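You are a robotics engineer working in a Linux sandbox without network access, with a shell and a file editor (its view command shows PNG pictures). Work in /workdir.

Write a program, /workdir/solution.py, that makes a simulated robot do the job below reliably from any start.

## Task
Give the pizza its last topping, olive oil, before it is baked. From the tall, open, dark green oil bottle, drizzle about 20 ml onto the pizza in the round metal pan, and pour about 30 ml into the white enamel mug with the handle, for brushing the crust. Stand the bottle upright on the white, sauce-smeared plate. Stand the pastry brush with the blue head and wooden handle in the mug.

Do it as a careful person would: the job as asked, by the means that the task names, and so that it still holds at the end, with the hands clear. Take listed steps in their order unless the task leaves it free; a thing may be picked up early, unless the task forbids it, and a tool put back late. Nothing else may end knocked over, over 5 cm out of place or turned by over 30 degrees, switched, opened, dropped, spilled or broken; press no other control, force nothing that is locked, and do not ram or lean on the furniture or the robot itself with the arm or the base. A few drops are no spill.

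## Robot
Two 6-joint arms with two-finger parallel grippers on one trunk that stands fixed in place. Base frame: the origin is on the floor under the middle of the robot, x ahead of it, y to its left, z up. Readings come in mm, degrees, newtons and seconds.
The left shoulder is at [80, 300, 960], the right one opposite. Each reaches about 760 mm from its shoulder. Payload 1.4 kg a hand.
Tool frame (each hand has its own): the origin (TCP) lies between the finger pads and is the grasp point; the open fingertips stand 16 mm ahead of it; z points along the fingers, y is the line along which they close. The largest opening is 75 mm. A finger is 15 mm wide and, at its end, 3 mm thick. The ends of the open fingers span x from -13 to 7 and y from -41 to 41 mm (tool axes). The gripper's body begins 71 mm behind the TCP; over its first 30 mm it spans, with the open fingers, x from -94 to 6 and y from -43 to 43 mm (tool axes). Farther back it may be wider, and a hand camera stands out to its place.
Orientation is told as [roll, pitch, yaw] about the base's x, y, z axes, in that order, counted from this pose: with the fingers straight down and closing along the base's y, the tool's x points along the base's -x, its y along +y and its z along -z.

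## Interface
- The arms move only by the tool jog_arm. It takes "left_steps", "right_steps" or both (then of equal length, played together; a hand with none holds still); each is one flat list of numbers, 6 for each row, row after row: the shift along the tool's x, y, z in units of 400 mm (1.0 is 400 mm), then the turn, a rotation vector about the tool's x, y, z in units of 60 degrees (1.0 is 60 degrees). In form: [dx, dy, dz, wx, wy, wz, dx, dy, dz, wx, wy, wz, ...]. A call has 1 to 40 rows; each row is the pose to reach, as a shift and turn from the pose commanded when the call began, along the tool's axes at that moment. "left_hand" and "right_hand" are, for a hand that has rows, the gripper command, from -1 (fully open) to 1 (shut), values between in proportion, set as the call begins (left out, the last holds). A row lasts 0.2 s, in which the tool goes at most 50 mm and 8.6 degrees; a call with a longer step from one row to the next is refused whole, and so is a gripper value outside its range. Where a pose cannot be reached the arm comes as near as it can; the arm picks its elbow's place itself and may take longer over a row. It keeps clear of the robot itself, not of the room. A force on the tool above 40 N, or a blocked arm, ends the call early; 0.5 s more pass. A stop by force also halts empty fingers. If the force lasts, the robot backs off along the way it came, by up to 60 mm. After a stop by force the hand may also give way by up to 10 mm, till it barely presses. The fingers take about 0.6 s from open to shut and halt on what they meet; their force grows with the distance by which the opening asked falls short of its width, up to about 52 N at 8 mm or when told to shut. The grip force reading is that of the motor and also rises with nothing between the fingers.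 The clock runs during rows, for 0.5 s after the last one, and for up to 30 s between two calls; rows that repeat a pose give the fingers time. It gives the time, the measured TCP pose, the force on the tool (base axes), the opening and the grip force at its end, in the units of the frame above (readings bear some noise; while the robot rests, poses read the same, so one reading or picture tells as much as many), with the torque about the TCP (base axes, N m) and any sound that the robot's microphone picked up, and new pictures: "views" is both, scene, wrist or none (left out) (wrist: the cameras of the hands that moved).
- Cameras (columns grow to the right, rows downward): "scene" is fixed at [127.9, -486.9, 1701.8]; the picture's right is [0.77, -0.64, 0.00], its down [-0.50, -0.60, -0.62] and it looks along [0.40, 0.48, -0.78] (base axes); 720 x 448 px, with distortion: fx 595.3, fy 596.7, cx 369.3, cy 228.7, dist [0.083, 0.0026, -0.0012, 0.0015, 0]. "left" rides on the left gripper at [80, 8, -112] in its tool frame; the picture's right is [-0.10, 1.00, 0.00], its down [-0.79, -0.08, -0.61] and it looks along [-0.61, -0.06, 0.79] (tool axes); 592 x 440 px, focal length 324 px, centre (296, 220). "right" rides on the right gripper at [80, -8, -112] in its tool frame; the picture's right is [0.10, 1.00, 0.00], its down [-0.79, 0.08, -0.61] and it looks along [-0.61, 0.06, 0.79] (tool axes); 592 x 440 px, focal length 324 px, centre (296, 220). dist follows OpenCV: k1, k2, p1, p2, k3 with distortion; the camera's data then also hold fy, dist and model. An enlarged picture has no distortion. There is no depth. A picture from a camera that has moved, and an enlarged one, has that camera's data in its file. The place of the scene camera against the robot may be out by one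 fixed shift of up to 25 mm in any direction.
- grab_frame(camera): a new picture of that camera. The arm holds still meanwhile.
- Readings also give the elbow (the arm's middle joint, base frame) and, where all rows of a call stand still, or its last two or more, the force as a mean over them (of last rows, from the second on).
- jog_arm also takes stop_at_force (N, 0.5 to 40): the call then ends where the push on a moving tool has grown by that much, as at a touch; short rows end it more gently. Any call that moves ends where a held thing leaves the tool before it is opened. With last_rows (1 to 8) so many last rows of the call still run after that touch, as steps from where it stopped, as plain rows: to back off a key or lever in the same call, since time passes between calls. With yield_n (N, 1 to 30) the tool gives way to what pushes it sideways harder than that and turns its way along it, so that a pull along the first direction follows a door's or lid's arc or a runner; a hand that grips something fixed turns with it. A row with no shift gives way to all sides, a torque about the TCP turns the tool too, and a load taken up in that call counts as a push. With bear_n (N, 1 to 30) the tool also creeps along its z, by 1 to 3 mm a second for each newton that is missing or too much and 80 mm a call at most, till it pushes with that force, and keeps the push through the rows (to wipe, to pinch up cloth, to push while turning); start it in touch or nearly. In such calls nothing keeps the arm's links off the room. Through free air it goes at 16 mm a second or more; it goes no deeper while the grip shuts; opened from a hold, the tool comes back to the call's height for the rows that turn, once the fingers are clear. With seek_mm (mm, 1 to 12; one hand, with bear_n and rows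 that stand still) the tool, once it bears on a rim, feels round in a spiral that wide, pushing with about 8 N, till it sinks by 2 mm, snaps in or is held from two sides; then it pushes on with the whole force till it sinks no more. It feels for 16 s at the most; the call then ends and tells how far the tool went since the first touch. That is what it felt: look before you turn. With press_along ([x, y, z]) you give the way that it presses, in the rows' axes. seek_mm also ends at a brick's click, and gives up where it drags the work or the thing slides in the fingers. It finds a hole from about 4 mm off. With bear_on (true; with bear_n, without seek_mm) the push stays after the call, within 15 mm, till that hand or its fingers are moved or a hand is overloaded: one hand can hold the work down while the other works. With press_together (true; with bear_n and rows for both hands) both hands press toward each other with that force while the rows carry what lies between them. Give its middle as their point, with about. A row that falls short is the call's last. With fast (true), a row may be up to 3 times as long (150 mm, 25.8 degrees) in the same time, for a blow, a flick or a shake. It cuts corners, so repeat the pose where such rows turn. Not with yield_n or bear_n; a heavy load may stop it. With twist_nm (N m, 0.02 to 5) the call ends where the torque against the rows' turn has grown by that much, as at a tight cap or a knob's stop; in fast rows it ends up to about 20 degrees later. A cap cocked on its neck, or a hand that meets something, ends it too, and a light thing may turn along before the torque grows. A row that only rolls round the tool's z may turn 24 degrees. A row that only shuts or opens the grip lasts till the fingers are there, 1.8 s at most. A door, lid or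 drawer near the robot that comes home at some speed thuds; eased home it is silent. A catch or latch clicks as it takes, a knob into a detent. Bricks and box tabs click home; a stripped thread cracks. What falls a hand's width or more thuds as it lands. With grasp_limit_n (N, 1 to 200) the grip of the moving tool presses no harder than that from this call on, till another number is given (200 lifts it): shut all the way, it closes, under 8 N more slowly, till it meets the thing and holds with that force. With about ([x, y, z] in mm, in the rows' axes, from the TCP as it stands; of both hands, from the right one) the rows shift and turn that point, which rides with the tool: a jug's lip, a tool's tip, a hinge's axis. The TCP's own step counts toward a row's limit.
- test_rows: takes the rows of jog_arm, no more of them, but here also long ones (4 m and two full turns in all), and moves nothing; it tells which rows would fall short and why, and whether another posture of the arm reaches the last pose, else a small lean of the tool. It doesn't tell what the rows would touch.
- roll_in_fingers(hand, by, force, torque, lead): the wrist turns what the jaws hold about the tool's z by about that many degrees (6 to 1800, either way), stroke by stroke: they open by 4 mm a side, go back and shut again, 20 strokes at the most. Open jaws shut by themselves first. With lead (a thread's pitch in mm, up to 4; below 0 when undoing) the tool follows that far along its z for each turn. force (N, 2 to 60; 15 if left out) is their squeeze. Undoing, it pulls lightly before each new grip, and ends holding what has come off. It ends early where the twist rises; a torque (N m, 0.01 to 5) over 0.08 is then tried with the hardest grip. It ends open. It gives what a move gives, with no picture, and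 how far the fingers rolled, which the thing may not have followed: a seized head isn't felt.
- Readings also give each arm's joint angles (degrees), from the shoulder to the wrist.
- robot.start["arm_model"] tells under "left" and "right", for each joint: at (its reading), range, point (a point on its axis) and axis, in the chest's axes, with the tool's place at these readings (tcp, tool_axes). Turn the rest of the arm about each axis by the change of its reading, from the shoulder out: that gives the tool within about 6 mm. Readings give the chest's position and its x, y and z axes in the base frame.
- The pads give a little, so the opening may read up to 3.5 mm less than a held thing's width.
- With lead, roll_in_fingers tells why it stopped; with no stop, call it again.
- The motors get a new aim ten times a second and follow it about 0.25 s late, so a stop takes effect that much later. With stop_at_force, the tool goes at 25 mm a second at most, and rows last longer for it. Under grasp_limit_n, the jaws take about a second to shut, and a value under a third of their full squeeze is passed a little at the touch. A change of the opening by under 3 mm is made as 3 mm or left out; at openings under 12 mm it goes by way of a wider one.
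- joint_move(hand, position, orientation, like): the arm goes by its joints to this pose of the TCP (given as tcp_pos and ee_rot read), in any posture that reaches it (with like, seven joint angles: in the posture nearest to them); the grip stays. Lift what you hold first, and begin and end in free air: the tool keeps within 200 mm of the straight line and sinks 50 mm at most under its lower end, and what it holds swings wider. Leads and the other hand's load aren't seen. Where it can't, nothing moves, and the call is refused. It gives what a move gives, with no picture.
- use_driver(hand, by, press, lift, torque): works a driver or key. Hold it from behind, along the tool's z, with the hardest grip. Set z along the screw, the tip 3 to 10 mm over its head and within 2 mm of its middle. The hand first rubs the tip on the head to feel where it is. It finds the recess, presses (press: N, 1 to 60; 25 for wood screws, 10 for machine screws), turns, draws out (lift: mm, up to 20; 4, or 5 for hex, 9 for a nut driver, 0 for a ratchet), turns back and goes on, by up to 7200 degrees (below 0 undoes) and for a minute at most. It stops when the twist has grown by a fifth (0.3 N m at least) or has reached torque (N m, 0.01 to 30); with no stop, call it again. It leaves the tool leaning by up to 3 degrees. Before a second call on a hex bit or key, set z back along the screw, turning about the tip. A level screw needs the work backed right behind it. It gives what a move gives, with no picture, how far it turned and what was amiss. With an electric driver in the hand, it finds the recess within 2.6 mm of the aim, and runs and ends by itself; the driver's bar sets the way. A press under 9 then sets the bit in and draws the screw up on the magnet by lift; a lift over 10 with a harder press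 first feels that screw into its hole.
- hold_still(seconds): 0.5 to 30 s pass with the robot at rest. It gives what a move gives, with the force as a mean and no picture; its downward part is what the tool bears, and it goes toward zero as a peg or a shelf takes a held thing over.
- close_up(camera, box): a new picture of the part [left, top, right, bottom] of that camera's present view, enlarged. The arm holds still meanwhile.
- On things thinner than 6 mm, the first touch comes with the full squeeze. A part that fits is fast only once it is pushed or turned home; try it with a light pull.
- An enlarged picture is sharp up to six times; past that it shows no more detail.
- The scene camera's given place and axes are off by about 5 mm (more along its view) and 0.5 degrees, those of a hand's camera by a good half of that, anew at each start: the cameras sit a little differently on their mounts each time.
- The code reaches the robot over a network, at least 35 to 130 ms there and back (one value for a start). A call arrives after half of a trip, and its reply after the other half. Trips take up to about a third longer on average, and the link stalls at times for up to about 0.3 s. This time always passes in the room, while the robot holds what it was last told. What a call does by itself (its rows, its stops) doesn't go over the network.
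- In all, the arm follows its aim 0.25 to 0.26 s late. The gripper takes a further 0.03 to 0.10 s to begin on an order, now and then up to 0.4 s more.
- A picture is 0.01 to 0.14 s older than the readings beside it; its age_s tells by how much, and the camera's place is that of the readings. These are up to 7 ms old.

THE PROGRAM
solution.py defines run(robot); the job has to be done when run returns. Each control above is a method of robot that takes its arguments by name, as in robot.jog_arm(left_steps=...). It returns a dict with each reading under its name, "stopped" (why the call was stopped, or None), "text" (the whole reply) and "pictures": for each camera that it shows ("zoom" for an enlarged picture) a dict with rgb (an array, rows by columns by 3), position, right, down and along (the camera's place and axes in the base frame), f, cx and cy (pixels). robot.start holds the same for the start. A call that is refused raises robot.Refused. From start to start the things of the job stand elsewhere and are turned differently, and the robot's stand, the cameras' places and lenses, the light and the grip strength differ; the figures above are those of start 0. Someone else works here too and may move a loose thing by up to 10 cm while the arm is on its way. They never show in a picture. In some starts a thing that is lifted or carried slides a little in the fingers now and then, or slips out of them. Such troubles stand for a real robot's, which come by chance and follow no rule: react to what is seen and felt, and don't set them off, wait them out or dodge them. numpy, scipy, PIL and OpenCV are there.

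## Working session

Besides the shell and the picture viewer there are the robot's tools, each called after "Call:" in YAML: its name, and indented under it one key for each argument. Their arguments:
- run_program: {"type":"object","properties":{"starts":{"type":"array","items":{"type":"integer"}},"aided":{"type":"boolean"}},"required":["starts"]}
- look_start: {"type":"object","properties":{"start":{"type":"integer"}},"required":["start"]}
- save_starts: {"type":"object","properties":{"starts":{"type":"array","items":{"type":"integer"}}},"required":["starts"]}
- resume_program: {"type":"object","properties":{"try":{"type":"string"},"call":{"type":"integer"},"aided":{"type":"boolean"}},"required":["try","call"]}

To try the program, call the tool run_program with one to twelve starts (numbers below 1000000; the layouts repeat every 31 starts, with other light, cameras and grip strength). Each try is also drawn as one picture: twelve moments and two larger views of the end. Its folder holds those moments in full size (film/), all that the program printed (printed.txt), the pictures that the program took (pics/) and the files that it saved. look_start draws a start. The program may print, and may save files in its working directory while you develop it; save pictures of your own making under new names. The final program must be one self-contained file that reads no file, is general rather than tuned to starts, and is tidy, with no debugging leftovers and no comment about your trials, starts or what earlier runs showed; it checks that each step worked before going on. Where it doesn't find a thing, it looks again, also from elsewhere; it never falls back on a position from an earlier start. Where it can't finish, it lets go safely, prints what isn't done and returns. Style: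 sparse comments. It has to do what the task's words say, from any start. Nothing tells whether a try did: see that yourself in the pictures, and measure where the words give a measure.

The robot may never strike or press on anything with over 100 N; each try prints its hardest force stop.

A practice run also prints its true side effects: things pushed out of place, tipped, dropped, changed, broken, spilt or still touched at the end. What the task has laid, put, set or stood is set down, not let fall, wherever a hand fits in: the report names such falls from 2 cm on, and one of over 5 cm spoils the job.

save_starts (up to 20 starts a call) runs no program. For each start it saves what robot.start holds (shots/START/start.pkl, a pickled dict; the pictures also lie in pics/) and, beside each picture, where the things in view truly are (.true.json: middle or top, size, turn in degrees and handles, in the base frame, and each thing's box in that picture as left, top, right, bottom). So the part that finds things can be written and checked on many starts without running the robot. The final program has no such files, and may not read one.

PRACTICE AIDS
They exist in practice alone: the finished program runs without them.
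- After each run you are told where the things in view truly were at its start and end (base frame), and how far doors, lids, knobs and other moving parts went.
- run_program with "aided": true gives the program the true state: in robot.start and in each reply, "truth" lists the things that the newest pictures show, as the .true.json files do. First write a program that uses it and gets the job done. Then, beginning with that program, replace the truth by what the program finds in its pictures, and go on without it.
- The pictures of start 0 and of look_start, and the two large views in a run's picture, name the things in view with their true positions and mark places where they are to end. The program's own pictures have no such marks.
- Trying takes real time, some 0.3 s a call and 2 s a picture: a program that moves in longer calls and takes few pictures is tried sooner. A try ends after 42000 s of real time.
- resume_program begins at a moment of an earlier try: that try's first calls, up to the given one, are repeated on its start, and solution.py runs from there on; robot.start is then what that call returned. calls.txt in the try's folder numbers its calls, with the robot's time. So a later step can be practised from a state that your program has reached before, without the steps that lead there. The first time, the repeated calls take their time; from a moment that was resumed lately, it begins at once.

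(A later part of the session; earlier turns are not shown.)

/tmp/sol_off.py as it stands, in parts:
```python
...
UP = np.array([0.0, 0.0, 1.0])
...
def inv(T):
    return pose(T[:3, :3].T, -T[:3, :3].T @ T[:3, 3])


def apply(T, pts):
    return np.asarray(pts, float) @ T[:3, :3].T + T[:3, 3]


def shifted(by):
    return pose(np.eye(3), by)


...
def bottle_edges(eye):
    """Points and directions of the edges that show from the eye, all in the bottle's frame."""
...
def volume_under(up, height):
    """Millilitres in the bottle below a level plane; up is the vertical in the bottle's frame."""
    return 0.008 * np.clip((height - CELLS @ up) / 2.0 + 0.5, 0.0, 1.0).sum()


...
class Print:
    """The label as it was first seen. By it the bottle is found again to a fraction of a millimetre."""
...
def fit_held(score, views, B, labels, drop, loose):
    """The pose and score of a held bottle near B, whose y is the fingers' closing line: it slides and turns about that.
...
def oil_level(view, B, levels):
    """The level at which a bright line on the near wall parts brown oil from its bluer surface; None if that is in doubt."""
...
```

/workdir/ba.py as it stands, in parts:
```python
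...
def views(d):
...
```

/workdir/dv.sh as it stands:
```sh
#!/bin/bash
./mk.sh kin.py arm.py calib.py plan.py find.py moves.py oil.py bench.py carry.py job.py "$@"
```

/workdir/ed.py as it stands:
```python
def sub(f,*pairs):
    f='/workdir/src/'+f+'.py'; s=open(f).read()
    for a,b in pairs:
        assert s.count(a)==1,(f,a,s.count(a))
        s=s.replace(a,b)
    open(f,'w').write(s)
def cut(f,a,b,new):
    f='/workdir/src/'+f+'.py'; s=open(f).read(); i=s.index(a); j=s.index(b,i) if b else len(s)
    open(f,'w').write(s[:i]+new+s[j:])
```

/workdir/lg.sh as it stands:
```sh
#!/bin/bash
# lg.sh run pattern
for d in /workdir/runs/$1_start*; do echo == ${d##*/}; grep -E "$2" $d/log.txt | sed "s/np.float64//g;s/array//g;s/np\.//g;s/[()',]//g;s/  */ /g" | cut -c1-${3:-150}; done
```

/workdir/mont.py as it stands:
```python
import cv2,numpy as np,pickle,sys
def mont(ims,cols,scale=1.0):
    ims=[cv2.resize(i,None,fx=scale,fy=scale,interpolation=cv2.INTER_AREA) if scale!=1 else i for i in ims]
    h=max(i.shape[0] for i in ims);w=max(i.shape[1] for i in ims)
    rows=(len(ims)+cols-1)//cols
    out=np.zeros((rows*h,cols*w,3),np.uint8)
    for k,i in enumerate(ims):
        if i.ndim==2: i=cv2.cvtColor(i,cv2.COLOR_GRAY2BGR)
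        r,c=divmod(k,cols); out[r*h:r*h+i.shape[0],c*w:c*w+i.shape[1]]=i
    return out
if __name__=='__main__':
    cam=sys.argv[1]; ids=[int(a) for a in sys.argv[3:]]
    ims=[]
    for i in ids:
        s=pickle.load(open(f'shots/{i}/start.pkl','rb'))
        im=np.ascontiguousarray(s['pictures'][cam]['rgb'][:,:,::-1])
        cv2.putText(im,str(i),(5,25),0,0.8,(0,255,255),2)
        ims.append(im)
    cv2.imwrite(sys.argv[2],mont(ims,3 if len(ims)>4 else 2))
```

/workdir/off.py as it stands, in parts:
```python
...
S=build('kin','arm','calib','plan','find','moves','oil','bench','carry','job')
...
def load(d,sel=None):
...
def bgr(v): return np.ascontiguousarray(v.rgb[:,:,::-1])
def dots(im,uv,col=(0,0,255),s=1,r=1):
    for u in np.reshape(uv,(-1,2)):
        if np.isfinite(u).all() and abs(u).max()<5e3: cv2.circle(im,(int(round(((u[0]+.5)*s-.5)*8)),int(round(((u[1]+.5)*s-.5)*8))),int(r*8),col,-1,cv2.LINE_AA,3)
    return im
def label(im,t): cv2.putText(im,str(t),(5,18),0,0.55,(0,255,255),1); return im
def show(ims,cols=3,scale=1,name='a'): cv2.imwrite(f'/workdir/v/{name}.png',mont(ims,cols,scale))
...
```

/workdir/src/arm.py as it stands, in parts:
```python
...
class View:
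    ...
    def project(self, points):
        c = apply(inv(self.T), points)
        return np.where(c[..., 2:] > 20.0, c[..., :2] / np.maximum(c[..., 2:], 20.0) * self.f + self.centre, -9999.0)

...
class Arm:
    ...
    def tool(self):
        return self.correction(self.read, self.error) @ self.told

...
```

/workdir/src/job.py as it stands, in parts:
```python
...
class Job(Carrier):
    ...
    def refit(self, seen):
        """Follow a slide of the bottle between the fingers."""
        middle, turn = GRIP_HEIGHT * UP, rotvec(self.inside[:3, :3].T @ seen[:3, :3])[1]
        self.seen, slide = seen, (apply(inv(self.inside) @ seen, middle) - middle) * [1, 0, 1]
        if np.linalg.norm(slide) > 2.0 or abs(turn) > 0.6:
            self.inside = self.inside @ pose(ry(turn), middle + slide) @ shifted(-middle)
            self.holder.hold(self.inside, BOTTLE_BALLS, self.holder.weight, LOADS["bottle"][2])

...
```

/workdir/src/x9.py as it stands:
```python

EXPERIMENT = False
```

```bash
cd /workdir; ./lg.sh 018 "^sits_well|^fit_held |^sink|^set_down|^let_down|RAISED|^measure|^put_back|^shift|^weigh" 135 | sed 's/dtype=float64//g' | head -150
```

```text
== 018_start35
weigh 9.520633121396369 n24 c61 cpu0.0
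fit_held [-5.7 -3.1 0.6] [ -0.8 0. -11.4] 0.4 n26 c63 cpu2.8
sits_well True [ 431.8 -251.3 839.7 35.6] [[434.0 -246.0 983.0] -54.0 1] n26 c63 cpu2.8
fit_held [ 0.5 -0.4 -22.1] [ 0.1 -2.5 1.7] 0.28 n28 c68 cpu2.7
fit_held [ 0.4 -0.4 -3.6] [0. 1.6 0.9] 0.38 n30 c72 cpu2.9
fit_held [ 1. 2.2 -0.9] [-0. 0. 1.1] 0.45 n32 c77 cpu3.1
measure V 447.0 {pan: []  mug: [] } bias 0.00 [ -0.5 -0. 138.5] 160.3 n32 c77 cpu9.0
fit_held [-3.3 -0.9 -5.5] [ 0.2 1.6 -0.6] 0.93 n35 c88 cpu0.3
measure V 436.6 {pan: [10.4] mug: [] } bias -0.24 [ 1.5 -0. 145. ] 200.7 n35 c88 cpu0.5
fit_held [0.3 0.2 0.2] [-0.1 0.2 0. ] 0.94 n38 c99 cpu0.3
measure V 431.0 {pan: [10.4 5.6] mug: [] } bias -0.38 [ 1.5 -0. 145. ] 238.1 n38 c99 cpu0.5
fit_held [-1.8 -1. -8.1] [ 0.2 0.4 -0.1] 0.92 n41 c110 cpu0.4
measure V 427.1 {pan: [10.4 5.6 3.9] mug: [] } bias -0.60 [ 2.8 -0. 152.9] 275.1 n41 c110 cpu0.6
fit_held [4.2 0.5 2.9] [-0.4 0.4 0.5] 0.93 n44 c121 cpu0.4
measure V 419.2 {pan: [10.4 5.6 3.9] mug: [7.9]} bias -0.51 [ -1.6 -0. 150. ] 311.4 n44 c121 cpu0.6
fit_held [-0.5 -0.1 -3.3] [ 0. -0.4 0.1] 0.93 n47 c132 cpu0.3
measure V 415.5 {pan: [10.4 5.6 3.9] mug: [7.9 3.6]} bias -0.13 [ -1. -0. 153.3] 347.8 n47 c132 cpu0.6
fit_held [-1.7 -1.2 -2.1] [ 0.2 -0.9 -0.2] 0.93 n50 c143 cpu0.4
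measure V 408.3 {pan: [10.4 5.6 3.9] mug: [7.9 3.6 7.3]} bias -0.09 [ 1.1 -0. 155.4] 384.0 n50 c143 cpu0.5
fit_held [ 1.8 -0.5 -1.8] [ 0.2 -5.4 0.4] 0.92 n53 c154 cpu0.4
measure V 407.1 {pan: [10.4 5.6 3.9] mug: [7.9 3.6 7.3 1.2]} bias 0.27 [ 1.4 -0. 157.1] 420.4 n53 c154 cpu0.6
fit_held [1.1 0. 0.7] [-0.3 0.4 0. ] 0.94 n56 c165 cpu0.4
measure V 393.8 {pan: [10.4 5.6 3.9] mug: [ 7.9 3.6 7.3 1.2 13.3]} bias -0.26 [ 1.4 -0. 157.1] 457.1 n56 c165 cpu0.5
sink True 488.3 [ 660.9 -318.4 896.7] [ -6.3 1. -14.2] n58 c183 cpu0.1
set_down bottle [ 660.6 -319.6 748.6 -92.4] [[661.0 -313.0 890.0] -91.0 0] n58 c188 cpu0.1
shift brush True n63 c205 cpu5.9
sink True 557.5 [524.4 340.7 755.7] [ -0.1 0.1 -13.6] n65 c213 cpu0.0
sink True 560.1 [522.6 337.9 753.9] [ 1.7 2.8 -17.8] n65 c215 cpu0.0
== 018_start37
weigh 8.896344493767385 n24 c59 cpu0.0
fit_held [ 0.2 0.6 -0.2] [-0.5 1.1 -0. ] 0.39 n26 c61 cpu2.9
sits_well True [ 527.8 -190.8 843.9 47.6] [[522.0 -189.0 985.0] -42.0 0] n26 c61 cpu2.9
fit_held [ 1.6 1.8 -22. ] [-0.2 -2.2 1.7] 0.28 n28 c66 cpu2.7
fit_held [-0.8 -1.4 -9.5] [0.3 0.9 0.5] 0.38 n30 c70 cpu2.9
fit_held [0.4 0.2 0.4] [-0.4 1.2 0.8] 0.45 n32 c75 cpu2.7
measure V 426.3 {pan: []  mug: [] } bias 0.00 [ 0.1 -0. 144.1] 155.5 n32 c75 cpu8.8
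fit_held [-1.6 -0.2 -1. ] [-0.1 1. -0.9] 0.92 n35 c86 cpu0.3
measure V 416.6 {pan: [9.6] mug: [] } bias -0.20 [ 1.5 -0. 145.2] 195.8 n35 c86 cpu0.5
fit_held [-0.7 0. -9.5] [ 0.2 1.2 -0.4] 0.92 n38 c97 cpu0.3
measure V 412.8 {pan: [9.6 3.8] mug: [] } bias -0.17 [ 1.8 -0. 154.7] 233.5 n38 c97 cpu0.5
fit_held [-0.9 0.2 -5.3] [-0.1 0.6 0.1] 0.92 n41 c108 cpu0.4
measure V 407.4 {pan: [9.6 3.8 5.4] mug: [] } bias -0.43 [ 2.5 -0. 160. ] 270.4 n41 c108 cpu0.5
sink True 317.5 [ 531.5 -187.6 900.1] [ -5.1 -0.4 -13.5] n44 c128 cpu0.1
set_down bottle [ 530.7 -190.2 740.6 -42.4] [[526.0 -185.0 884.0] -44.0 0] n44 c132 cpu0.1
put_back None n44 c132 cpu4.5
weigh 8.740255055866754 n50 c154 cpu0.0
fit_held [ 0.7 0.5 -0.3] [-0.5 1.2 -0.8] 0.36 n52 c156 cpu3.0
sits_well True [ 531.1 -186.9 844.4 45. ] [[526.0 -185.0 985.0] -45.0 0] n52 c156 cpu3.0
fit_held [-1.2 -3. -7.4] [-0. 1.1 0.3] 0.45 n54 c161 cpu2.8
measure V 409.3 {pan: [9.6 3.8 5.4] mug: [] } bias -0.43 [ 1. -0. 142.4] 377.2 n54 c161 cpu3.0
fit_held [ 0.9 0.8 -0.3] [-0. -1.9 0.2] 0.92 n57 c172 cpu0.4
measure V 398.6 {pan: [9.6 3.8 5.4] mug: [10.7]} bias -0.49 [ 0.4 -0. 142.7] 415.9 n57 c172 cpu0.6
fit_held [-1.4 -0.9 -2.1] [ 0.3 -0.8 -0.4] 0.92 n60 c183 cpu0.4
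measure V 397.9 {pan: [9.6 3.8 5.4] mug: [10.7 0.6]} bias 0.19 [ 2. -0. 144.7] 452.1 n60 c183 cpu0.6
fit_held [ 0.8 0.6 -3.6] [-0.2 0.6 0. ] 0.93 n63 c194 cpu0.3
measure V 385.5 {pan: [9.6 3.8 5.4] mug: [10.7 0.6 12.5]} bias -0.04 [ 1.1 -0. 148.3] 488.2 n63 c194 cpu0.5
fit_held [ 2.5 0.7 -0.5] [-0.2 -3.7 0.4] 0.92 n66 c205 cpu0.4
measure V 384.1 {pan: [9.6 3.8 5.4] mug: [10.7 0.6 12.5 1.3]} bias 0.10 [ -0.5 -0. 148.8] 524.4 n66 c205 cpu0.5
fit_held [-1.5 -0.8 -6.8] [ 0.2 -0.1 -0.7] 0.93 n69 c216 cpu0.4
measure V 383.6 {pan: [9.6 3.8 5.4] mug: [10.7 0.6 12.5 1.3 0.5]} bias 0.26 [ 1. -0. 155.6] 560.6 n69 c216 cpu0.6
fit_held [-0.8 -0.4 -0.5] [ 0.1 -0.3 0.1] 0.93 n72 c227 cpu0.3
measure V 377.8 {pan: [9.6 3.8 5.4] mug: [10.7 0.6 12.5 1.3 0.5 5.8]} bias -0.10 [ 1. -0. 155.6] 597.0 n72 c227 cpu0.5
sink True 628.2 [ 693.7 -322.9 899.6] [ -4.4 0.3 -15.9] n74 c244 cpu0.1
set_down bottle [ 694.7 -323.3 750.3 -91.4] [[689.0 -319.0 890.0] -91.0 0] n74 c249 cpu0.1
sink True 679.0 [605.1 367.6 755.6] [ -0. -0.1 -11.8] n78 c266 cpu0.0
sink True 681.8 [605.7 368.1 755.3] [ -0.6 -0.6 -17.6] n78 c268 cpu0.0
sink True 703.1 [495.2 290.3 756. ] [ -7.6 0.3 -10.3] n78 c278 cpu0.0
set_down brush [ 500.4 305.1 747.4 -120.1] [[488.0 305.0 746.0] -121.0 0] n78 c284 cpu0.1
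shift brush True n78 c284 cpu4.7
sink True 730.4 [528.5 347.4 755.3] [ -3.7 -0.5 -11.9] n80 c296 cpu0.0
sink True 733.0 [525.3 348.2 754.6] [ -0.6 -1.3 -17.2] n80 c298 cpu0.0
== 018_start39
weigh 9.157531259921045 n24 c56 cpu0.0
fit_held [-0.5 1.9 1.2] [ 0.1 -0.3 -0. ] 0.4 n26 c58 cpu2.7
sits_well True [ 477.6 -316.1 845.2 -33.3] [[477.0 -310.0 987.0] -122.0 0] n26 c58 cpu2.7
fit_held [-1.5 -3.1 -5.7] [-0. 1.1 0.5] 0.32 n28 c64 cpu2.7
fit_held [-1. -4. -0.8] [ 0.1 -0. 0.2] 0.39 n30 c69 cpu2.2
fit_held [-2.5 -4.8 -1.7] [-0. -0.4 0.5] 0.4 n32 c73 cpu2.6
measure V 442.2 {pan: []  mug: [] } bias 0.00 [ 4. 0. 142.3] 167.1 n32 c73 cpu8.0
fit_held [-8. 0.5 -6.6] [-0.1 -0.8 -0.4] 0.91 n35 c84 cpu0.4
measure V 430.7 {pan: [11.5] mug: [] } bias -0.30 [ 12.2 -0. 148.8] 209.0 n35 c84 cpu0.6
fit_held [-6.1 -0.9 -4.9] [ 0.4 -1.8 -0.9] 0.9 n38 c95 cpu0.3
measure V 425.8 {pan: [11.5 4.8] mug: [] } bias -0.42 [ 18.9 -0. 153.1] 249.1 n38 c95 cpu0.5
sink True 279.4 [ 496.9 -327.4 888.4] [ -5.5 -0.2 -14.9] n38 c110 cpu0.1
set_down bottle [ 478.4 -316. 742.3 -123.1] [[482.0 -312.0 884.0] -121.0 0] n38 c115 cpu0.1
put_back None n38 c115 cpu0.3
glide RAISED the right arm was halted: stopped in row 10 right hand: the held thing left the tool; the commanded pose is now the measur
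sink True 338.5 [ 499.4 -329.4 975.3] [-2.5 -0.4 -9.5] n44 c143 cpu0.0
set_down bottle [ 540.1 -336.8 742.3 -123.5] [[495.0 -304.0 884.0] -118.0 0] n44 c148 cpu0.1
let_down None n44 c148 cpu0.1
weigh 8.7412626358032 n52 c181 cpu0.0
fit_held [1.1 2.4 0.3] [ 0. 0.9 -0. ] 0.38 n54 c183 cpu3.3
sits_well True [ 497.8 -310.7 845.9 -29.2] [[496.0 -304.0 987.0] -118.0 0] n54 c183 cpu3.3
fit_held [ -5.2 -5. -10.5] [0.2 1.1 0.2] 0.44 n56 c189 cpu2.4
measure V 425.4 {pan: [11.5 4.8] mug: [] } bias -0.42 [ 5. -0. 145.6] 440.8 n56 c189 cpu2.6
fit_held [-4.5 0.8 -5.5] [-0.2 -0.4 -0.4] 0.93 n59 c200 cpu0.3
measure V 421.1 {pan: [11.5 4.8 4.4] mug: [] } bias -0.68 [ 9.6 -0. 151. ] 480.2 n59 c200 cpu0.5
fit_held [ -3.5 0.8 -13.5] [ 0. -4.5 0.6] 0.91 n62 c211 cpu0.4
measure V 416.0 {pan: [11.5 4.8 4.4] mug: [5.]} bias -0.40 [ 15.4 0. 163.4] 515.2 n62 c211 cpu0.6
sink True 542.8 [ 511.4 -316.5 909.3] [-2.5 -1.7 -9.3] n62 c223 cpu0.1
set_down bottle [ 498.7 -309.4 742.6 -119.3] [[497.0 -305.0 884.0] -118.0 0] n62 c228 cpu0.1
put_back None n62 c228 cpu0.3
weigh 8.641093890813936 n68 c246 cpu0.0
fit_held [ 0.2 -0.1 0.5] [0.1 0.1 0.8] 0.44 n70 c248 cpu2.7
sits_well True [ 500.5 -311.5 847.4 -28.4] [[499.0 -306.0 988.0] -117.0 0] n70 c248 cpu2.7
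fit_held [ -6.7 -6.7 -11.6] [0.4 0.4 0.5] 0.42 n72 c254 cpu2.3
measure V 416.2 {pan: [11.5 4.8 4.4] mug: [5.]} bias -0.40 [ 6.6 -0. 146.6] 611.7 n72 c254 cpu2.5
fit_held [ 0.2 1.6 -1.3] [-0.1 -0.1 0.8] 0.9 n75 c265 cpu0.4
measure V 398.2 {pan: [11.5 4.8 4.4] mug: [ 5. 18.]} bias -0.70 [ 6.6 -0. 146.6] 648.9 n75 c265 cpu0.5
fit_held [0.6 0.6 0.4] [ 0.1 0.1 -0.1] 0.93 n78 c276 cpu0.4
measure V 395.3 {pan: [11.5 4.8 4.4] mug: [ 5. 18. 2.8]} bias -0.72 [ 6.6 -0. 146.6] 683.5 n78 c276 cpu0.5
fit_held [1.1 0.6 0.8] [-0.1 0.3 0. ] 0.93 n81 c287 cpu0.4
measure V 391.7 {pan: [11.5 4.8 4.4] mug: [ 5. 18. 2.8 3.6]} bias -0.92 [ 6.6 -0. 146.6] 718.4 n81 c287 cpu0.5
sink True 749.7 [ 505.1 -315.3 892.1] [-3.1 -0.6 -9.1] n81 c301 cpu0.0
set_down bottle [ 498.1 -310.7 742.3 -118.4] [[503.0 -307.0 884.0] -117.0 0] n81 c305 cpu0.1
put_back None n81 c305 cpu0.2
weigh 8.031518238136698 n89 c329 cpu0.0
fit_held [-1.7 -0.6 0.1] [-0.3 0. -0.6] 0.41 n91 c331 cpu2.8
sits_well True [ 510.3 -313.8 849.2 -27.5] [[505.0 -307.0 990.0] -117.0 1] n91 c331 cpu2.9
sink True 845.8 [ 807.6 -289.2 883.3] [ -1.3 0.1 -15.3] n93 c349 cpu0.1
set_down bottle [ 806.4 -288.7 747.6 -89.3] [[799.0 -283.0 890.0] -89.0 0] n93 c354 cpu0.1
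sink True 900.7 [546.3 347.2 755.8] [ -0.5 -2.2 -13.6] n97 c372 cpu0.0
sink True 903.3 [546.2 347.9 754. ] [ -0.4 -2.9 -17.8] n97 c374 cpu0.0
sink True 947.5 [541.6 347.7 755.6] [ -1.1 -0.7 -13.4] n100 c398 cpu0.0
sink True 950.3 [543.1 348.5 753.8] [ -2.6 -1.5 -17.5] n100 c400 cpu0.0
== 018_start41
weigh 8.862077858736251 n24 c60 cpu0.0
fit_held [-1.8 -1. -0.3] [-0.3 -0.1 -1. ] 0.47 n26 c62 cpu2.6
sits_well True [ 428.6 -208.7 846.3 41.6] [[433.0 -210.0 985.0] -134.0 1] n26 c62 cpu2.6
fit_held [ -1.5 3.5 -22.8] [-0. -0.1 3.3] 0.24 n28 c67 cpu2.7
fit_held [-1.2 -2.3 -2.3] [0.3 0.1 3.2] 0.4 n30 c71 cpu2.7
fit_held [ 0.2 -1.4 0.3] [0.3 0.3 4.1] 0.42 n32 c76 cpu2.9
measure V 424.6 {pan: []  mug: [] } bias 0.00 [ 1.2 0. 137.3] 159.4 n32 c76 cpu8.7
fit_held [-7.2 0.7 -5.3] [ 0.6 -1. -0.4] 0.88 n35 c87 cpu0.6
measure V 414.3 {pan: [10.3] mug: [] } bias -0.24 [ 8.3 0. 142.2] 200.9 n35 c87 cpu0.8
fit_held [ 4.5 0.2 -4.9] [-0.2 1.4 -2.4] 0.83 n38 c98 cpu0.7
measure V 412.2 {pan: [10.3 2. ] mug: [] } bias -0.05 [ 3.5 0. 147.3] 241.7 n38 c98 cpu0.9
fit_held [-2.4 0.6 -6.9] [0.4 1. 0.1] 0.82 n41 c109 cpu0.6
measure V 408.3 {pan: [10.3 2. 3.9] mug: [] } bias -0.14 [ 5.6 0. 154.2] 281.9 n41 c109 cpu0.8
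fit_held [1.7 0.8 1.5] [-0.2 0.2 -0. ] 0.83 n44 c120 cpu0.5
measure V 405.8 {pan: [10.3 2. 3.9 2.5] mug: [] } bias -0.23 [ 3.8 0. 152.7] 321.9 n44 c120 cpu0.7
fit_held [ 6.9 -0.3 5.6] [-0.8 0.9 -0.2] 0.83 n47 c131 cpu0.6
measure V 399.4 {pan: [10.3 2. 3.9 2.5] mug: [6.3]} bias -0.04 [ -3.3 0. 147.1] 358.0 n47 c131 cpu0.7
fit_held [-1.1 -0.2 -0.5] [ 0. -0.2 -0.1] 0.74 n50 c142 cpu1.1
measure V 393.1 {pan: [10.3 2. 3.9 2.5] mug: [6.3 6.4]} bias 0.17 [ -3.3 0. 147.1] 394.1 n50 c142 cpu1.4
fit_held [1.7 0.1 1.2] [-0.1 0.1 0. ] 0.72 n53 c153 cpu1.0
measure V 389.8 {pan: [10.3 2. 3.9 2.5] mug: [6.3 6.4 3.3]} bias 0.47 [ -3.3 0. 147.1] 430.7 n53 c153 cpu1.3
fit_held [-1.5 0.3 -1.1] [ 0.1 -0.3 -0.1] 0.72 n56 c164 cpu1.2
measure V 384.3 {pan: [10.3 2. 3.9 2.5] mug: [6.3 6.4 3.3 5.5]} bias 0.49 [ -3.3 0. 147.1] 467.2 n56 c164 cpu1.4
```

```bash
cd /workdir; cat > t65.py <<'EOF'
from off import *
ims=[]
for d in sys.argv[1:]:
    rec,A,V=load('runs/'+d,lambda k,e:k<34)
    G=[(n,k) for t,n,k in rec['notes'] if t=='gauge'][1:4]
    for n,k in G:
        v=V[n-1]; im=bgr(v)
        for B,col in ((k['B'],(255,0,0)),(k['C'],(0,0,255))):
            B=B@k['labels']; p,_=S.bottle_edges(S.apply(S.inv(B),v.T[:3,3])); dots(im,v.project(S.apply(B,p)),col,r=1.3)
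        im[v.free<.5]=im[v.free<.5]//2+60
        ims.append(label(im,f'{d} {n}'))
show(ims,3,0.85)
EOF
python t65.py 018_start35 018_start41
```

```text
(no output)
```

View /workdir/v/a.png

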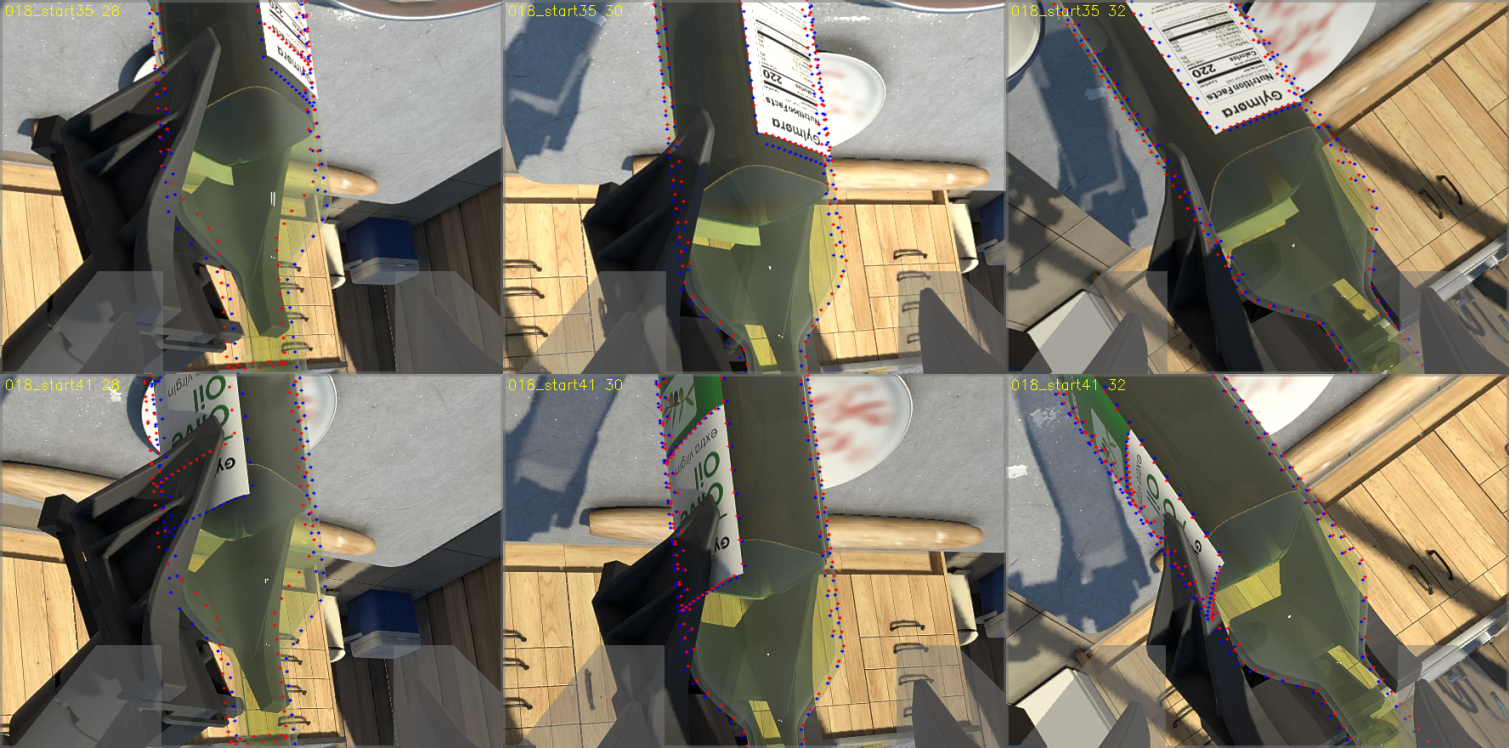

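```bash
cd /workdir; python - <<'EOF'
from ed import sub,cut
sub('job',("[(122.0, 185.0), (108.0, 150.0), (96.0, 165.0), (130.0, 135.0)]","[(96.0, 165.0), (108.0, 150.0), (118.0, 185.0), (130.0, 135.0)]"))
cut('job',"                if score > (0.45 if self.print","            self.angles.append","""                level = score > (0.45 if self.print else 0.29) and oil_level(views[-1], found @ self.frame, LEVELS)
                if level:
                    volume = volume_under(UP, level)
                    if any(abs(volume - earlier) < 6.0 for earlier in readings) or self.volume and -9.0 < self.volume - volume < 40.0:
                        self.refit(inv(arm.tool()) @ found)
                        self.print = self.print or Print(views[-1], found @ self.frame)
                        return volume
                    readings.append(volume)
""")
sub('job',("OIL_WEIGHT = 0.009","OIL_WEIGHT, LEVELS = 0.009, np.arange(70.0, 215.0, 0.2)"))
EOF
cat > t66.py <<'EOF'
from off import *
for d in sys.argv[1:]:
    rec,A,V=load('runs/'+d,lambda k,e:'sits_well' in e['by'])
    for t,n,k in rec['notes']:
        if t=='gauge' and V[n-1] is not None:
            for sel in ((0,1),(0,),(1,)):
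                vs=[V[n-2+i] for i in sel]; out=[]
                for s in (0,25,60,85):
                    B=S.shifted(s*S.UP)@k['B']; F,sc=S.fit_held(S.bottle_score,vs,B,k['labels'],90,True); out.append('%d:%.0f(%.2f)'%(s,(F-B)[2,3],sc))
                print(d,n,[v.arm.hand for v in vs],*out,flush=True)
            break
EOF
(python t66.py 018_start35 018_start41 & python t66.py 018_start37 018_start39; wait)
```

```text
018_start35 26 ['left', 'right'] 0:-1(0.38) 25:-26(0.38) 60:-61(0.38) 85:-86(0.38)
018_start37 26 ['left', 'right'] 0:-0(0.37) 25:-25(0.37) 60:-60(0.37) 85:-85(0.37)
018_start37 26 ['left'] 0:-1(0.33) 25:-26(0.33) 60:-61(0.33) 85:-86(0.33)
018_start35 26 ['left'] 0:2(0.36) 25:-23(0.36) 60:-58(0.36) 85:-81(0.36)
018_start37 26 ['right'] 0:3(0.32) 25:-20(0.32) 60:-57(0.32) 85:-83(0.33)
018_start35 26 ['right'] 0:0(0.34) 25:-24(0.33) 60:-60(0.34) 85:-37(0.26)
018_start39 26 ['left', 'right'] 0:1(0.36) 25:-24(0.37) 60:-59(0.37) 85:-84(0.37)
018_start41 26 ['left', 'right'] 0:-1(0.41) 25:-26(0.41) 60:-61(0.41) 85:-86(0.41)
018_start39 26 ['left'] 0:-2(0.34) 25:-27(0.34) 60:-62(0.34) 85:-87(0.34)
018_start41 26 ['left'] 0:-1(0.38) 25:-26(0.38) 60:-61(0.38) 85:-87(0.38)
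018_start39 26 ['right'] 0:1(0.31) 25:-24(0.31) 60:-13(0.23) 85:-84(0.31)
018_start41 26 ['right'] 0:2(0.29) 25:-3(0.29) 60:-3(0.28) 85:-25(0.28)
```

```bash
cd /workdir; ./dv.sh dbg.py x9.py x8.py
```

```text
1966 ../solution.py
```

Call:
run_program:
  starts: [42,43,44,45,46,47]
  aided: true

```text
start 42: the program ran to its end; ended at 579 s after 247 calls; force stops 0; side effects: none; picture: runs/019_start42/film.png
truly, at the start (base frame, mm): olive oil bottle middle [531.0, -195.0, 884.0], turned -7.0 degrees; pizza pan middle [691.0, 107.0, 763.0], turned 90.0 degrees; enamel mug middle [378.0, -3.0, 780.0], turned -164.0 degrees; side plate middle [703.0, -254.0, 750.0], turned -1.0 degrees; pastry brush middle [552.0, 435.0, 746.0], turned -154.0 degrees; green pepper strip middle [553.0, 96.0, 757.0], turned 90.0 degrees; red pepper strip middle [557.0, 142.0, 756.0], turned 90.0 degrees; green pepper strip middle [566.0, 52.0, 757.0], turned 90.0 degrees; onion sliver middle [567.0, 1.0, 767.0], turned 90.0 degrees; onion sliver middle [576.0, 68.0, 755.0], turned 90.0 degrees; green pepper strip middle [580.0, 136.0, 759.0], turned 90.0 degrees; red pepper strip middle [589.0, 93.0, 757.0], turned 90.0 degrees; green pepper strip middle [601.0, 66.0, 757.0], turned 90.0 degrees; green pepper strip middle [596.0, 142.0, 756.0], turned 90.0 degrees; red pepper strip middle [587.0, 189.0, 756.0], turned 90.0 degrees; green pepper strip middle [612.0, 123.0, 760.0], turned 90.0 degrees
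truly, at the end (base frame, mm): olive oil bottle middle [704.0, -252.0, 890.0], turned 5.0 degrees; pizza pan middle [691.0, 107.0, 763.0], turned 90.0 degrees; enamel mug middle [377.0, -3.0, 780.0], turned -165.0 degrees; side plate middle [703.0, -254.0, 750.0], turned -1.0 degrees; pastry brush middle [375.0, -33.0, 826.0], turned 65.0 degrees; large glass bowl middle [440.0, 630.0, 779.0], turned 90.0 degrees
pan: 19.8 ml of oil
mug: 29.0 ml of oil
Done.

start 43: the program ran to its end; ended at 1284 s after 423 calls; force stops 0; side effects: olive oil tipped; spilled 197 ml or g; something was spilt; picture: runs/019_start43/film.png
truly, at the start (base frame, mm): olive oil bottle middle [419.0, -288.0, 884.0], turned 57.0 degrees; pizza pan middle [691.0, 57.0, 763.0], turned 90.0 degrees; enamel mug middle [386.0, -79.0, 780.0], turned 16.0 degrees; side plate middle [751.0, -273.0, 750.0], turned 120.0 degrees; pastry brush middle [452.0, 310.0, 746.0], turned -84.0 degrees; mug top [372.0, -83.0, 744.0], turned 16.0 degrees; large glass bowl middle [440.0, 580.0, 779.0], turned 90.0 degrees; garlic slice middle [546.0, 111.0, 755.0], turned 90.0 degrees; green pepper strip middle [596.0, 165.0, 761.0], turned 90.0 degrees; red pepper strip middle [587.0, 140.0, 756.0], turned 90.0 degrees; red pepper strip middle [557.0, 93.0, 756.0], turned 90.0 degrees; green pepper strip middle [580.0, 86.0, 759.0], turned 90.0 degrees; green pepper strip middle [553.0, 46.0, 757.0], turned 90.0 degrees
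truly, at the end (base frame, mm): olive oil bottle middle [358.0, -230.0, 771.0], turned 46.0 degrees; pizza pan middle [691.0, 57.0, 763.0], turned 90.0 degrees; enamel mug middle [386.0, -79.0, 780.0], turned 16.0 degrees; side plate middle [751.0, -273.0, 750.0], turned 120.0 degrees; pastry brush middle [452.0, 310.0, 746.0], turned -84.0 degrees; green pepper strip middle [580.0, 86.0, 759.0], turned 90.0 degrees; green pepper strip middle [612.0, 73.0, 760.0], turned 90.0 degrees; red pepper strip middle [557.0, 93.0, 756.0], turned 90.0 degrees; green pepper strip middle [553.0, 46.0, 757.0], turned 90.0 degrees; red pepper strip middle [589.0, 44.0, 757.0], turned 90.0 degrees; green pepper strip middle [596.0, 92.0, 756.0], turned 90.0 degrees; garlic slice middle [546.0, 111.0, 755.0], turned 90.0 degrees; onion sliver middle [617.0, 60.0, 758.0], turned 89.0 degrees; red pepper strip middle [619.0, 70.0, 756.0], turned 90.0 degrees; onion sliver middle [576.0, 18.0, 755.0], turned 90.0 degrees; green pepper strip middle [601.0, 16.0, 757.0], turned 90.0 degrees
Trouble: cannot see the oil's level
Trouble: lost sight of the bottle
Trouble: lost sight of the bottle
Trouble: lost sight of the bottle
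Trouble: lost sight of the bottle
Trouble: lost sight of the bottle
Trouble: lost sight of the bottle
Trouble: lost sight of the bottle
Trouble: lost sight of the bottle
Trouble: lost sight of the bottle
Trouble: lost sight of the bottle
Trouble: lost sight of the bottle
Trouble: lost sight of the bottle
Trouble: lost sight of the bottle
Not done: drizzle oil onto the pizza; pour oil into the mug; stand the bottle on the plate; stand the brush in the mug

start 44: the program ran to its end; ended at 1052 s after 421 calls; force stops 0; side effects: none; picture: runs/019_start44/film.png
truly, at the start (base frame, mm): olive oil bottle middle [525.0, -235.0, 884.0], turned -158.0 degrees; pizza pan middle [741.0, 57.0, 763.0], turned 90.0 degrees; enamel mug middle [472.0, -121.0, 780.0], turned -88.0 degrees; side plate middle [803.0, -296.0, 750.0], turned -159.0 degrees; pastry brush middle [532.0, 318.0, 746.0], turned 17.0 degrees; mug top [471.0, -106.0, 744.0], turned -88.0 degrees; large glass bowl middle [490.0, 580.0, 779.0], turned 90.0 degrees
truly, at the end (base frame, mm): olive oil bottle middle [800.0, -295.0, 890.0], turned -179.0 degrees; pizza pan middle [741.0, 57.0, 763.0], turned 90.0 degrees; enamel mug middle [470.0, -122.0, 780.0], turned -87.0 degrees; side plate middle [803.0, -296.0, 750.0], turned -159.0 degrees; pastry brush middle [454.0, -147.0, 838.0], turned 74.0 degrees
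pan: 22.1 ml of oil
mug: 27.4 ml of oil
Trouble: the left arm was halted: stopped in row 8 (left hand): the held thing left the tool; the commanded pose is now the measured one
Done.

start 45: the program ran to its end; ended at 572 s after 214 calls; force stops 0; side effects: none; picture: runs/019_start45/film.png
truly, at the start (base frame, mm): olive oil bottle middle [510.0, -302.0, 884.0], turned 117.0 degrees; pizza pan middle [691.0, 57.0, 763.0], turned 90.0 degrees; enamel mug middle [397.0, -76.0, 780.0], turned -78.0 degrees; side plate middle [718.0, -299.0, 750.0], turned -94.0 degrees; pastry brush middle [600.0, 333.0, 746.0], turned 30.0 degrees; mug top [394.0, -61.0, 744.0], turned -78.0 degrees; garlic slice middle [546.0, 111.0, 755.0], turned 90.0 degrees; green pepper strip middle [553.0, 46.0, 757.0], turned 90.0 degrees; red pepper strip middle [557.0, 92.0, 756.0], turned 90.0 degrees; green pepper strip middle [580.0, 86.0, 759.0], turned 90.0 degrees; green pepper strip middle [566.0, 2.0, 757.0], turned 90.0 degrees; red pepper strip middle [587.0, 139.0, 756.0], turned 90.0 degrees; onion sliver middle [567.0, -49.0, 767.0], turned 90.0 degrees; red pepper strip middle [589.0, 43.0, 757.0], turned 90.0 degrees; green pepper strip middle [596.0, 92.0, 756.0], turned 90.0 degrees; green pepper strip middle [596.0, 165.0, 761.0], turned 90.0 degrees
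truly, at the end (base frame, mm): olive oil bottle middle [721.0, -299.0, 890.0], turned 91.0 degrees; pizza pan middle [691.0, 57.0, 763.0], turned 90.0 degrees; enamel mug middle [398.0, -74.0, 780.0], turned -77.0 degrees; side plate middle [718.0, -299.0, 750.0], turned -94.0 degrees; pastry brush middle [428.0, -40.0, 826.0], turned -150.0 degrees; large glass bowl middle [440.0, 580.0, 779.0], turned 90.0 degrees
pan: 21.3 ml of oil
mug: 27.9 ml of oil
Done.

start 46: the program ran to its end; ended at 549 s after 219 calls; force stops 0; side effects: none; picture: runs/019_start46/film.png
truly, at the start (base frame, mm): olive oil bottle middle [406.0, -229.0, 884.0], turned 76.0 degrees; pizza pan middle [641.0, 107.0, 763.0], turned 90.0 degrees; enamel mug middle [351.0, 134.0, 780.0], turned -108.0 degrees; side plate middle [698.0, -234.0, 750.0], turned -124.0 degrees; pastry brush middle [549.0, 409.0, 746.0], turned 99.0 degrees; mug top [356.0, 148.0, 744.0], turned -108.0 degrees; rolling pin middle [700.0, -410.0, 761.0], turned 180.0 degrees; red pepper strip middle [583.0, -20.0, 756.0], turned 90.0 degrees; onion sliver middle [517.0, 1.0, 767.0], turned 90.0 degrees; red pepper strip middle [615.0, -14.0, 756.0], turned 90.0 degrees; red pepper strip middle [554.0, 14.0, 756.0], turned 90.0 degrees; onion sliver middle [610.0, 4.0, 757.0], turned 87.0 degrees; garlic slice middle [496.0, 161.0, 755.0], turned 90.0 degrees; onion sliver middle [583.0, 14.0, 758.0], turned 89.0 degrees; green pepper strip middle [503.0, 96.0, 757.0], turned 90.0 degrees; red pepper strip middle [507.0, 142.0, 756.0], turned 90.0 degrees
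truly, at the end (base frame, mm): olive oil bottle middle [701.0, -235.0, 890.0], turned 97.0 degrees; pizza pan middle [641.0, 107.0, 763.0], turned 90.0 degrees; enamel mug middle [351.0, 133.0, 780.0], turned -108.0 degrees; side plate middle [698.0, -234.0, 750.0], turned -124.0 degrees; pastry brush middle [352.0, 110.0, 826.0], turned 86.0 degrees; large glass bowl middle [390.0, 630.0, 779.0], turned 90.0 degrees
pan: 21.0 ml of oil
mug: 30.1 ml of oil
Done.

start 47: the program ran to its end; ended at 849 s after 341 calls; force stops 0; side effects: none; picture: runs/019_start47/film.png
truly, at the start (base frame, mm): olive oil bottle middle [484.0, -151.0, 884.0], turned 12.0 degrees; pizza pan middle [741.0, 57.0, 763.0], turned 90.0 degrees; enamel mug middle [453.0, 97.0, 780.0], turned 127.0 degrees; side plate middle [728.0, -279.0, 750.0], turned -113.0 degrees; pastry brush middle [675.0, 380.0, 746.0], turned -164.0 degrees; onion sliver middle [617.0, -49.0, 767.0], turned 90.0 degrees; red pepper strip middle [683.0, -70.0, 756.0], turned 90.0 degrees; red pepper strip middle [654.0, -36.0, 756.0], turned 90.0 degrees; green pepper strip middle [616.0, 2.0, 757.0], turned 90.0 degrees; onion sliver middle [683.0, -36.0, 758.0], turned 89.0 degrees; garlic slice middle [697.0, -43.0, 755.0], turned 90.0 degrees; red pepper strip middle [715.0, -64.0, 756.0], turned 90.0 degrees; red pepper strip middle [691.0, -33.0, 757.0], turned 91.0 degrees; green pepper strip middle [603.0, 46.0, 757.0], turned 90.0 degrees; onion sliver middle [710.0, -46.0, 757.0], turned 87.0 degrees; green pepper strip middle [673.0, -4.0, 759.0], turned 90.0 degrees
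truly, at the end (base frame, mm): olive oil bottle middle [736.0, -274.0, 890.0], turned 3.0 degrees; pizza pan middle [741.0, 57.0, 763.0], turned 90.0 degrees; enamel mug middle [453.0, 97.0, 780.0], turned 127.0 degrees; side plate middle [728.0, -279.0, 750.0], turned -113.0 degrees; pastry brush middle [675.0, 380.0, 746.0], turned -164.0 degrees; large glass bowl middle [490.0, 580.0, 779.0], turned 90.0 degrees
Trouble: the right arm was halted: stopped in row 9 (right hand): the held thing left the tool; the commanded pose is now the measured one
pan: 25.0 ml of oil
mug: 27.3 ml of oil
Trouble: could not take the brush
Trouble: could not take the brush
Trouble: could not take the brush
Trouble: could not take the brush
Trouble: could not take the brush
Trouble: could not take the brush
Trouble: could not take the brush
Trouble: could not take the brush
Trouble: could not take the brush
Trouble: could not take the brush
Not done: stand the brush in the mug
```

```bash
cd /workdir; f() { sed "s/np.float64//g;s/array//g;s/np\.//g;s/[()',]//g;s/  */ /g;s/dtype=float64//g" | cut -c1-${1:-150}; }; grep -vE "^settle|^watch" runs/019_start43/log.txt | head -75 | f
```

```text
recognise pan [696.5 56.9 740.1 0. ] n18 c40 cpu1.7
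recognise plate [ 755.4 -274.5 739.8 0. ] n18 c40 cpu1.5
recognise mug [378. -83.5 740.8 0. ] n18 c40 cpu1.5
fit_bottle [ 424.7 -288.3 741.5 57. ] 0.51 n18 c40 cpu5.3
fit_bottle [ 589.5 -410.3 740. 176.2] 0.03 n18 c40 cpu5.1
fit_bottle [ 484.9 -326. 738.7 -106.8] 0.21 n18 c40 cpu3.2
recognise bottle [ 424.7 -288.3 741.5 57. ] n18 c40 cpu14.2
find_brush [457.7 306.3 746.2 -84.5] 0.72 n18 c40 cpu2.4
recognise brush [457.7 306.3 746.2 -84.5] n18 c40 cpu2.4
survey 740.2272500623073 {pan: [696.5 56.9 740.1 0. ] plate: [ 755.4 -274.5 739.8 0. ] mug: [378. -83.5 740.8 0. ] bottle: [ 424.7 -288.3 741.5 57. ] 
fit_bottle [ 426.5 -286.6 741.5 58.8] 0.44 n20 c45 cpu0.5
recognise bottle [ 426.5 -286.6 741.5 58.8] n20 c45 cpu0.5
glide right 114.7 [ 372. -254.5 879.6] [1.5 0. 1.9] n20 c46 cpu0.0
fit_bottle [ 424.9 -287.8 741.2 56. ] 0.48 n22 c52 cpu0.5
recognise bottle [ 424.9 -287.8 741.2 56. ] n22 c52 cpu0.5
glide right 120.8 [ 402.5 -271. 879.5] [-2.4 0. -3.3] n22 c53 cpu0.0
fit_bottle [ 425.5 -287.1 741.5 56. ] 0.42 n24 c59 cpu0.5
recognise bottle [ 425.5 -287.1 741.5 56. ] n24 c59 cpu0.5
glide right 127.0 [ 420.5 -287.5 872.9] [4.9 0.4 3.6] n24 c60 cpu0.0
open right 132.1 61.6 [-0.8 -0.7 -0.4] n24 c64 cpu0.0
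pick right bottle True 61.6 n24 c64 cpu3.1
glide right 137.2 [ 425.4 -286.8 979.1] [ 1. 0.4 -2.2] n24 c65 cpu0.0
weigh 9.379333872072158 n24 c65 cpu0.0
fit_held [-0.9 -0.6 -0.5] [-0.7 0.3 0.5] 0.46 n26 c67 cpu3.1
sits_well True [ 425.7 -286.2 844.1 -33.7] [[418.0 -288.0 984.0] 57.0 0] n26 c67 cpu3.1
fit_held [ -5.3 -1.1 -13.5] [0.2 2.8 0.4] 0.46 n28 c73 cpu2.7
oil_level 161.30002530046082 n28 c73 cpu0.1
fit_held [ -7.6 -1.3 -13.1] [ 0.1 2.8 -0.3] 0.42 n30 c77 cpu2.5
oil_level 161.4092004664613 n30 c77 cpu0.1
measure V 461.5 {pan: []  mug: [] } bias 0.00 [ 7. 0. 148.5] 162.5 n30 c77 cpu5.5
recognise pan [696.9 58.7 740.3 0. ] n31 c80 cpu0.1
recognise pan [696.8 58.5 740.3 0. ] n32 c82 cpu0.1
STROKE pan extra 3.06 late 0.60 after 0.73 skew 0 [-22.1 -13.8 159.7] [ -2. 0.3 -22.1] 186.6
fit_held [-0. -0.1 -4.3] [-0. 0.9 -0.1] 0.94 n33 c88 cpu0.3
oil_level 158.48799890079377 n33 c88 cpu0.1
measure V 452.7 {pan: [8.8] mug: [] } bias -0.16 [ 6.7 0. 152.9] 202.3 n33 c88 cpu0.5
recognise pan [697. 58.5 740.4 0. ] n34 c91 cpu0.1
recognise pan [697.1 58.3 740.4 0. ] n35 c93 cpu0.1
STROKE pan extra 2.73 late 0.91 after 0.96 skew 0 [-22.1 -12.1 160. ] [ -2.6 1. -21.3] 224.5
fit_held [ -0.6 -0.1 -14.5] [0.1 2. 0.1] 0.92 n36 c99 cpu0.4
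oil_level 156.39006626955245 n36 c99 cpu0.1
measure V 446.4 {pan: [8.8 6.3] mug: [] } bias -0.29 [ 6.2 0. 167.6] 240.6 n36 c99 cpu0.6
recognise mug [378.2 -87.4 741.2 0. ] n37 c101 cpu0.1
glide right 260.2 [ 412.4 -276.4 971.4] [-1. -1.3 -4.3] n37 c104 cpu0.0
glide right 263.6 [ 415.9 -280. 960.3] [-0.5 -0.4 -1.2] n37 c107 cpu0.0
glide right 264.9 [ 420.1 -282.8 952.5] [-0.6 -0.3 -1.4] n37 c108 cpu0.0
glide right 266.3 [ 424.3 -285.5 944.7] [-0.7 -0.4 -1.6] n37 c109 cpu0.0
glide right 267.7 [ 427.8 -288.4 936.3] [-0.2 -0.1 -1.2] n37 c110 cpu0.0
glide right 269.1 [ 431. -290.6 928.9] [-0.3 -0. -1.8] n37 c111 cpu0.0
glide right 270.2 [ 430.5 -290.5 920.7] [ 0.2 -0.1 -1.6] n37 c112 cpu0.0
glide right 271.4 [ 431.2 -290.4 912.5] [-0.6 -0.2 -1.3] n37 c113 cpu0.0
glide right 272.6 [ 433.9 -289.9 911.1] [-3.2 -0.7 -7.9] n37 c114 cpu0.0
glide right 273.8 [ 435.4 -291.3 910.6] [ -4.7 0.7 -15.5] n37 c115 cpu0.0
sink True 273.8 [ 435.4 -291.3 910.6] [ -4.7 0.7 -15.5] n37 c115 cpu0.1
glide right 276.5 [ 432.1 -289.6 910. ] [-1.5 -1. 0.5] n37 c116 cpu0.0
open right 279.3 74.5 [-0.3 0.8 -0.2] n37 c118 cpu0.0
set_down bottle [ 427. -285.1 741.5 56.2] [[426.0 -289.0 884.0] 57.0 0] n37 c119 cpu0.1
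put_back None n37 c119 cpu0.4
fit_bottle [ 432.6 -287.7 741.2 57.9] 0.44 n39 c125 cpu0.5
recognise bottle [ 432.6 -287.7 741.2 57.9] n39 c125 cpu0.5
glide right 312.7 [ 378.6 -255.1 879.6] [1.5 0.2 1.6] n39 c126 cpu0.0
fit_bottle [ 433.1 -287.5 741.7 57.9] 0.48 n41 c129 cpu0.5
recognise bottle [ 433.1 -287.5 741.7 57.9] n41 c129 cpu0.5
glide right 316.1 [ 408.9 -270.9 877.6] [-1.2 -0.7 -0.8] n41 c130 cpu0.0
fit_bottle [ 431. -289.1 742. 53.4] 0.45 n43 c136 cpu0.6
recognise bottle [ 431. -289.1 742. 53.4] n43 c136 cpu0.6
glide right 322.2 [ 427.8 -290.3 874.9] [3.2 1.1 2. ] n43 c137 cpu0.0
open right 325.2 61.9 [-1.3 -0.6 -0.7] n43 c139 cpu0.0
pick right bottle True 61.9 n43 c139 cpu3.2
glide right 330.1 [ 434.8 -288.8 986.6] [-2.1 0.4 -8.4] n43 c140 cpu0.0
weigh 8.17477610464053 n43 c140 cpu0.0
fit_held [-11.9 -5.2 -5.4] [-0.3 5. 4.8] 0.26 n45 c142 cpu3.0
sits_well True [ 439.6 -287.4 851.7 -37.5] [[413.0 -285.0 937.0] 57.0 7] n45 c142 cpu3.0
fit_held [-14.9 -2.5 -32. ] [ 0. -7.9 12.4] 0.25 n47 c148 cpu2.9
fit_held [-17.2 -2.4 -43.2] [ 0.6 -6.3 3.8] 0.18 n49 c152 cpu2.8
```

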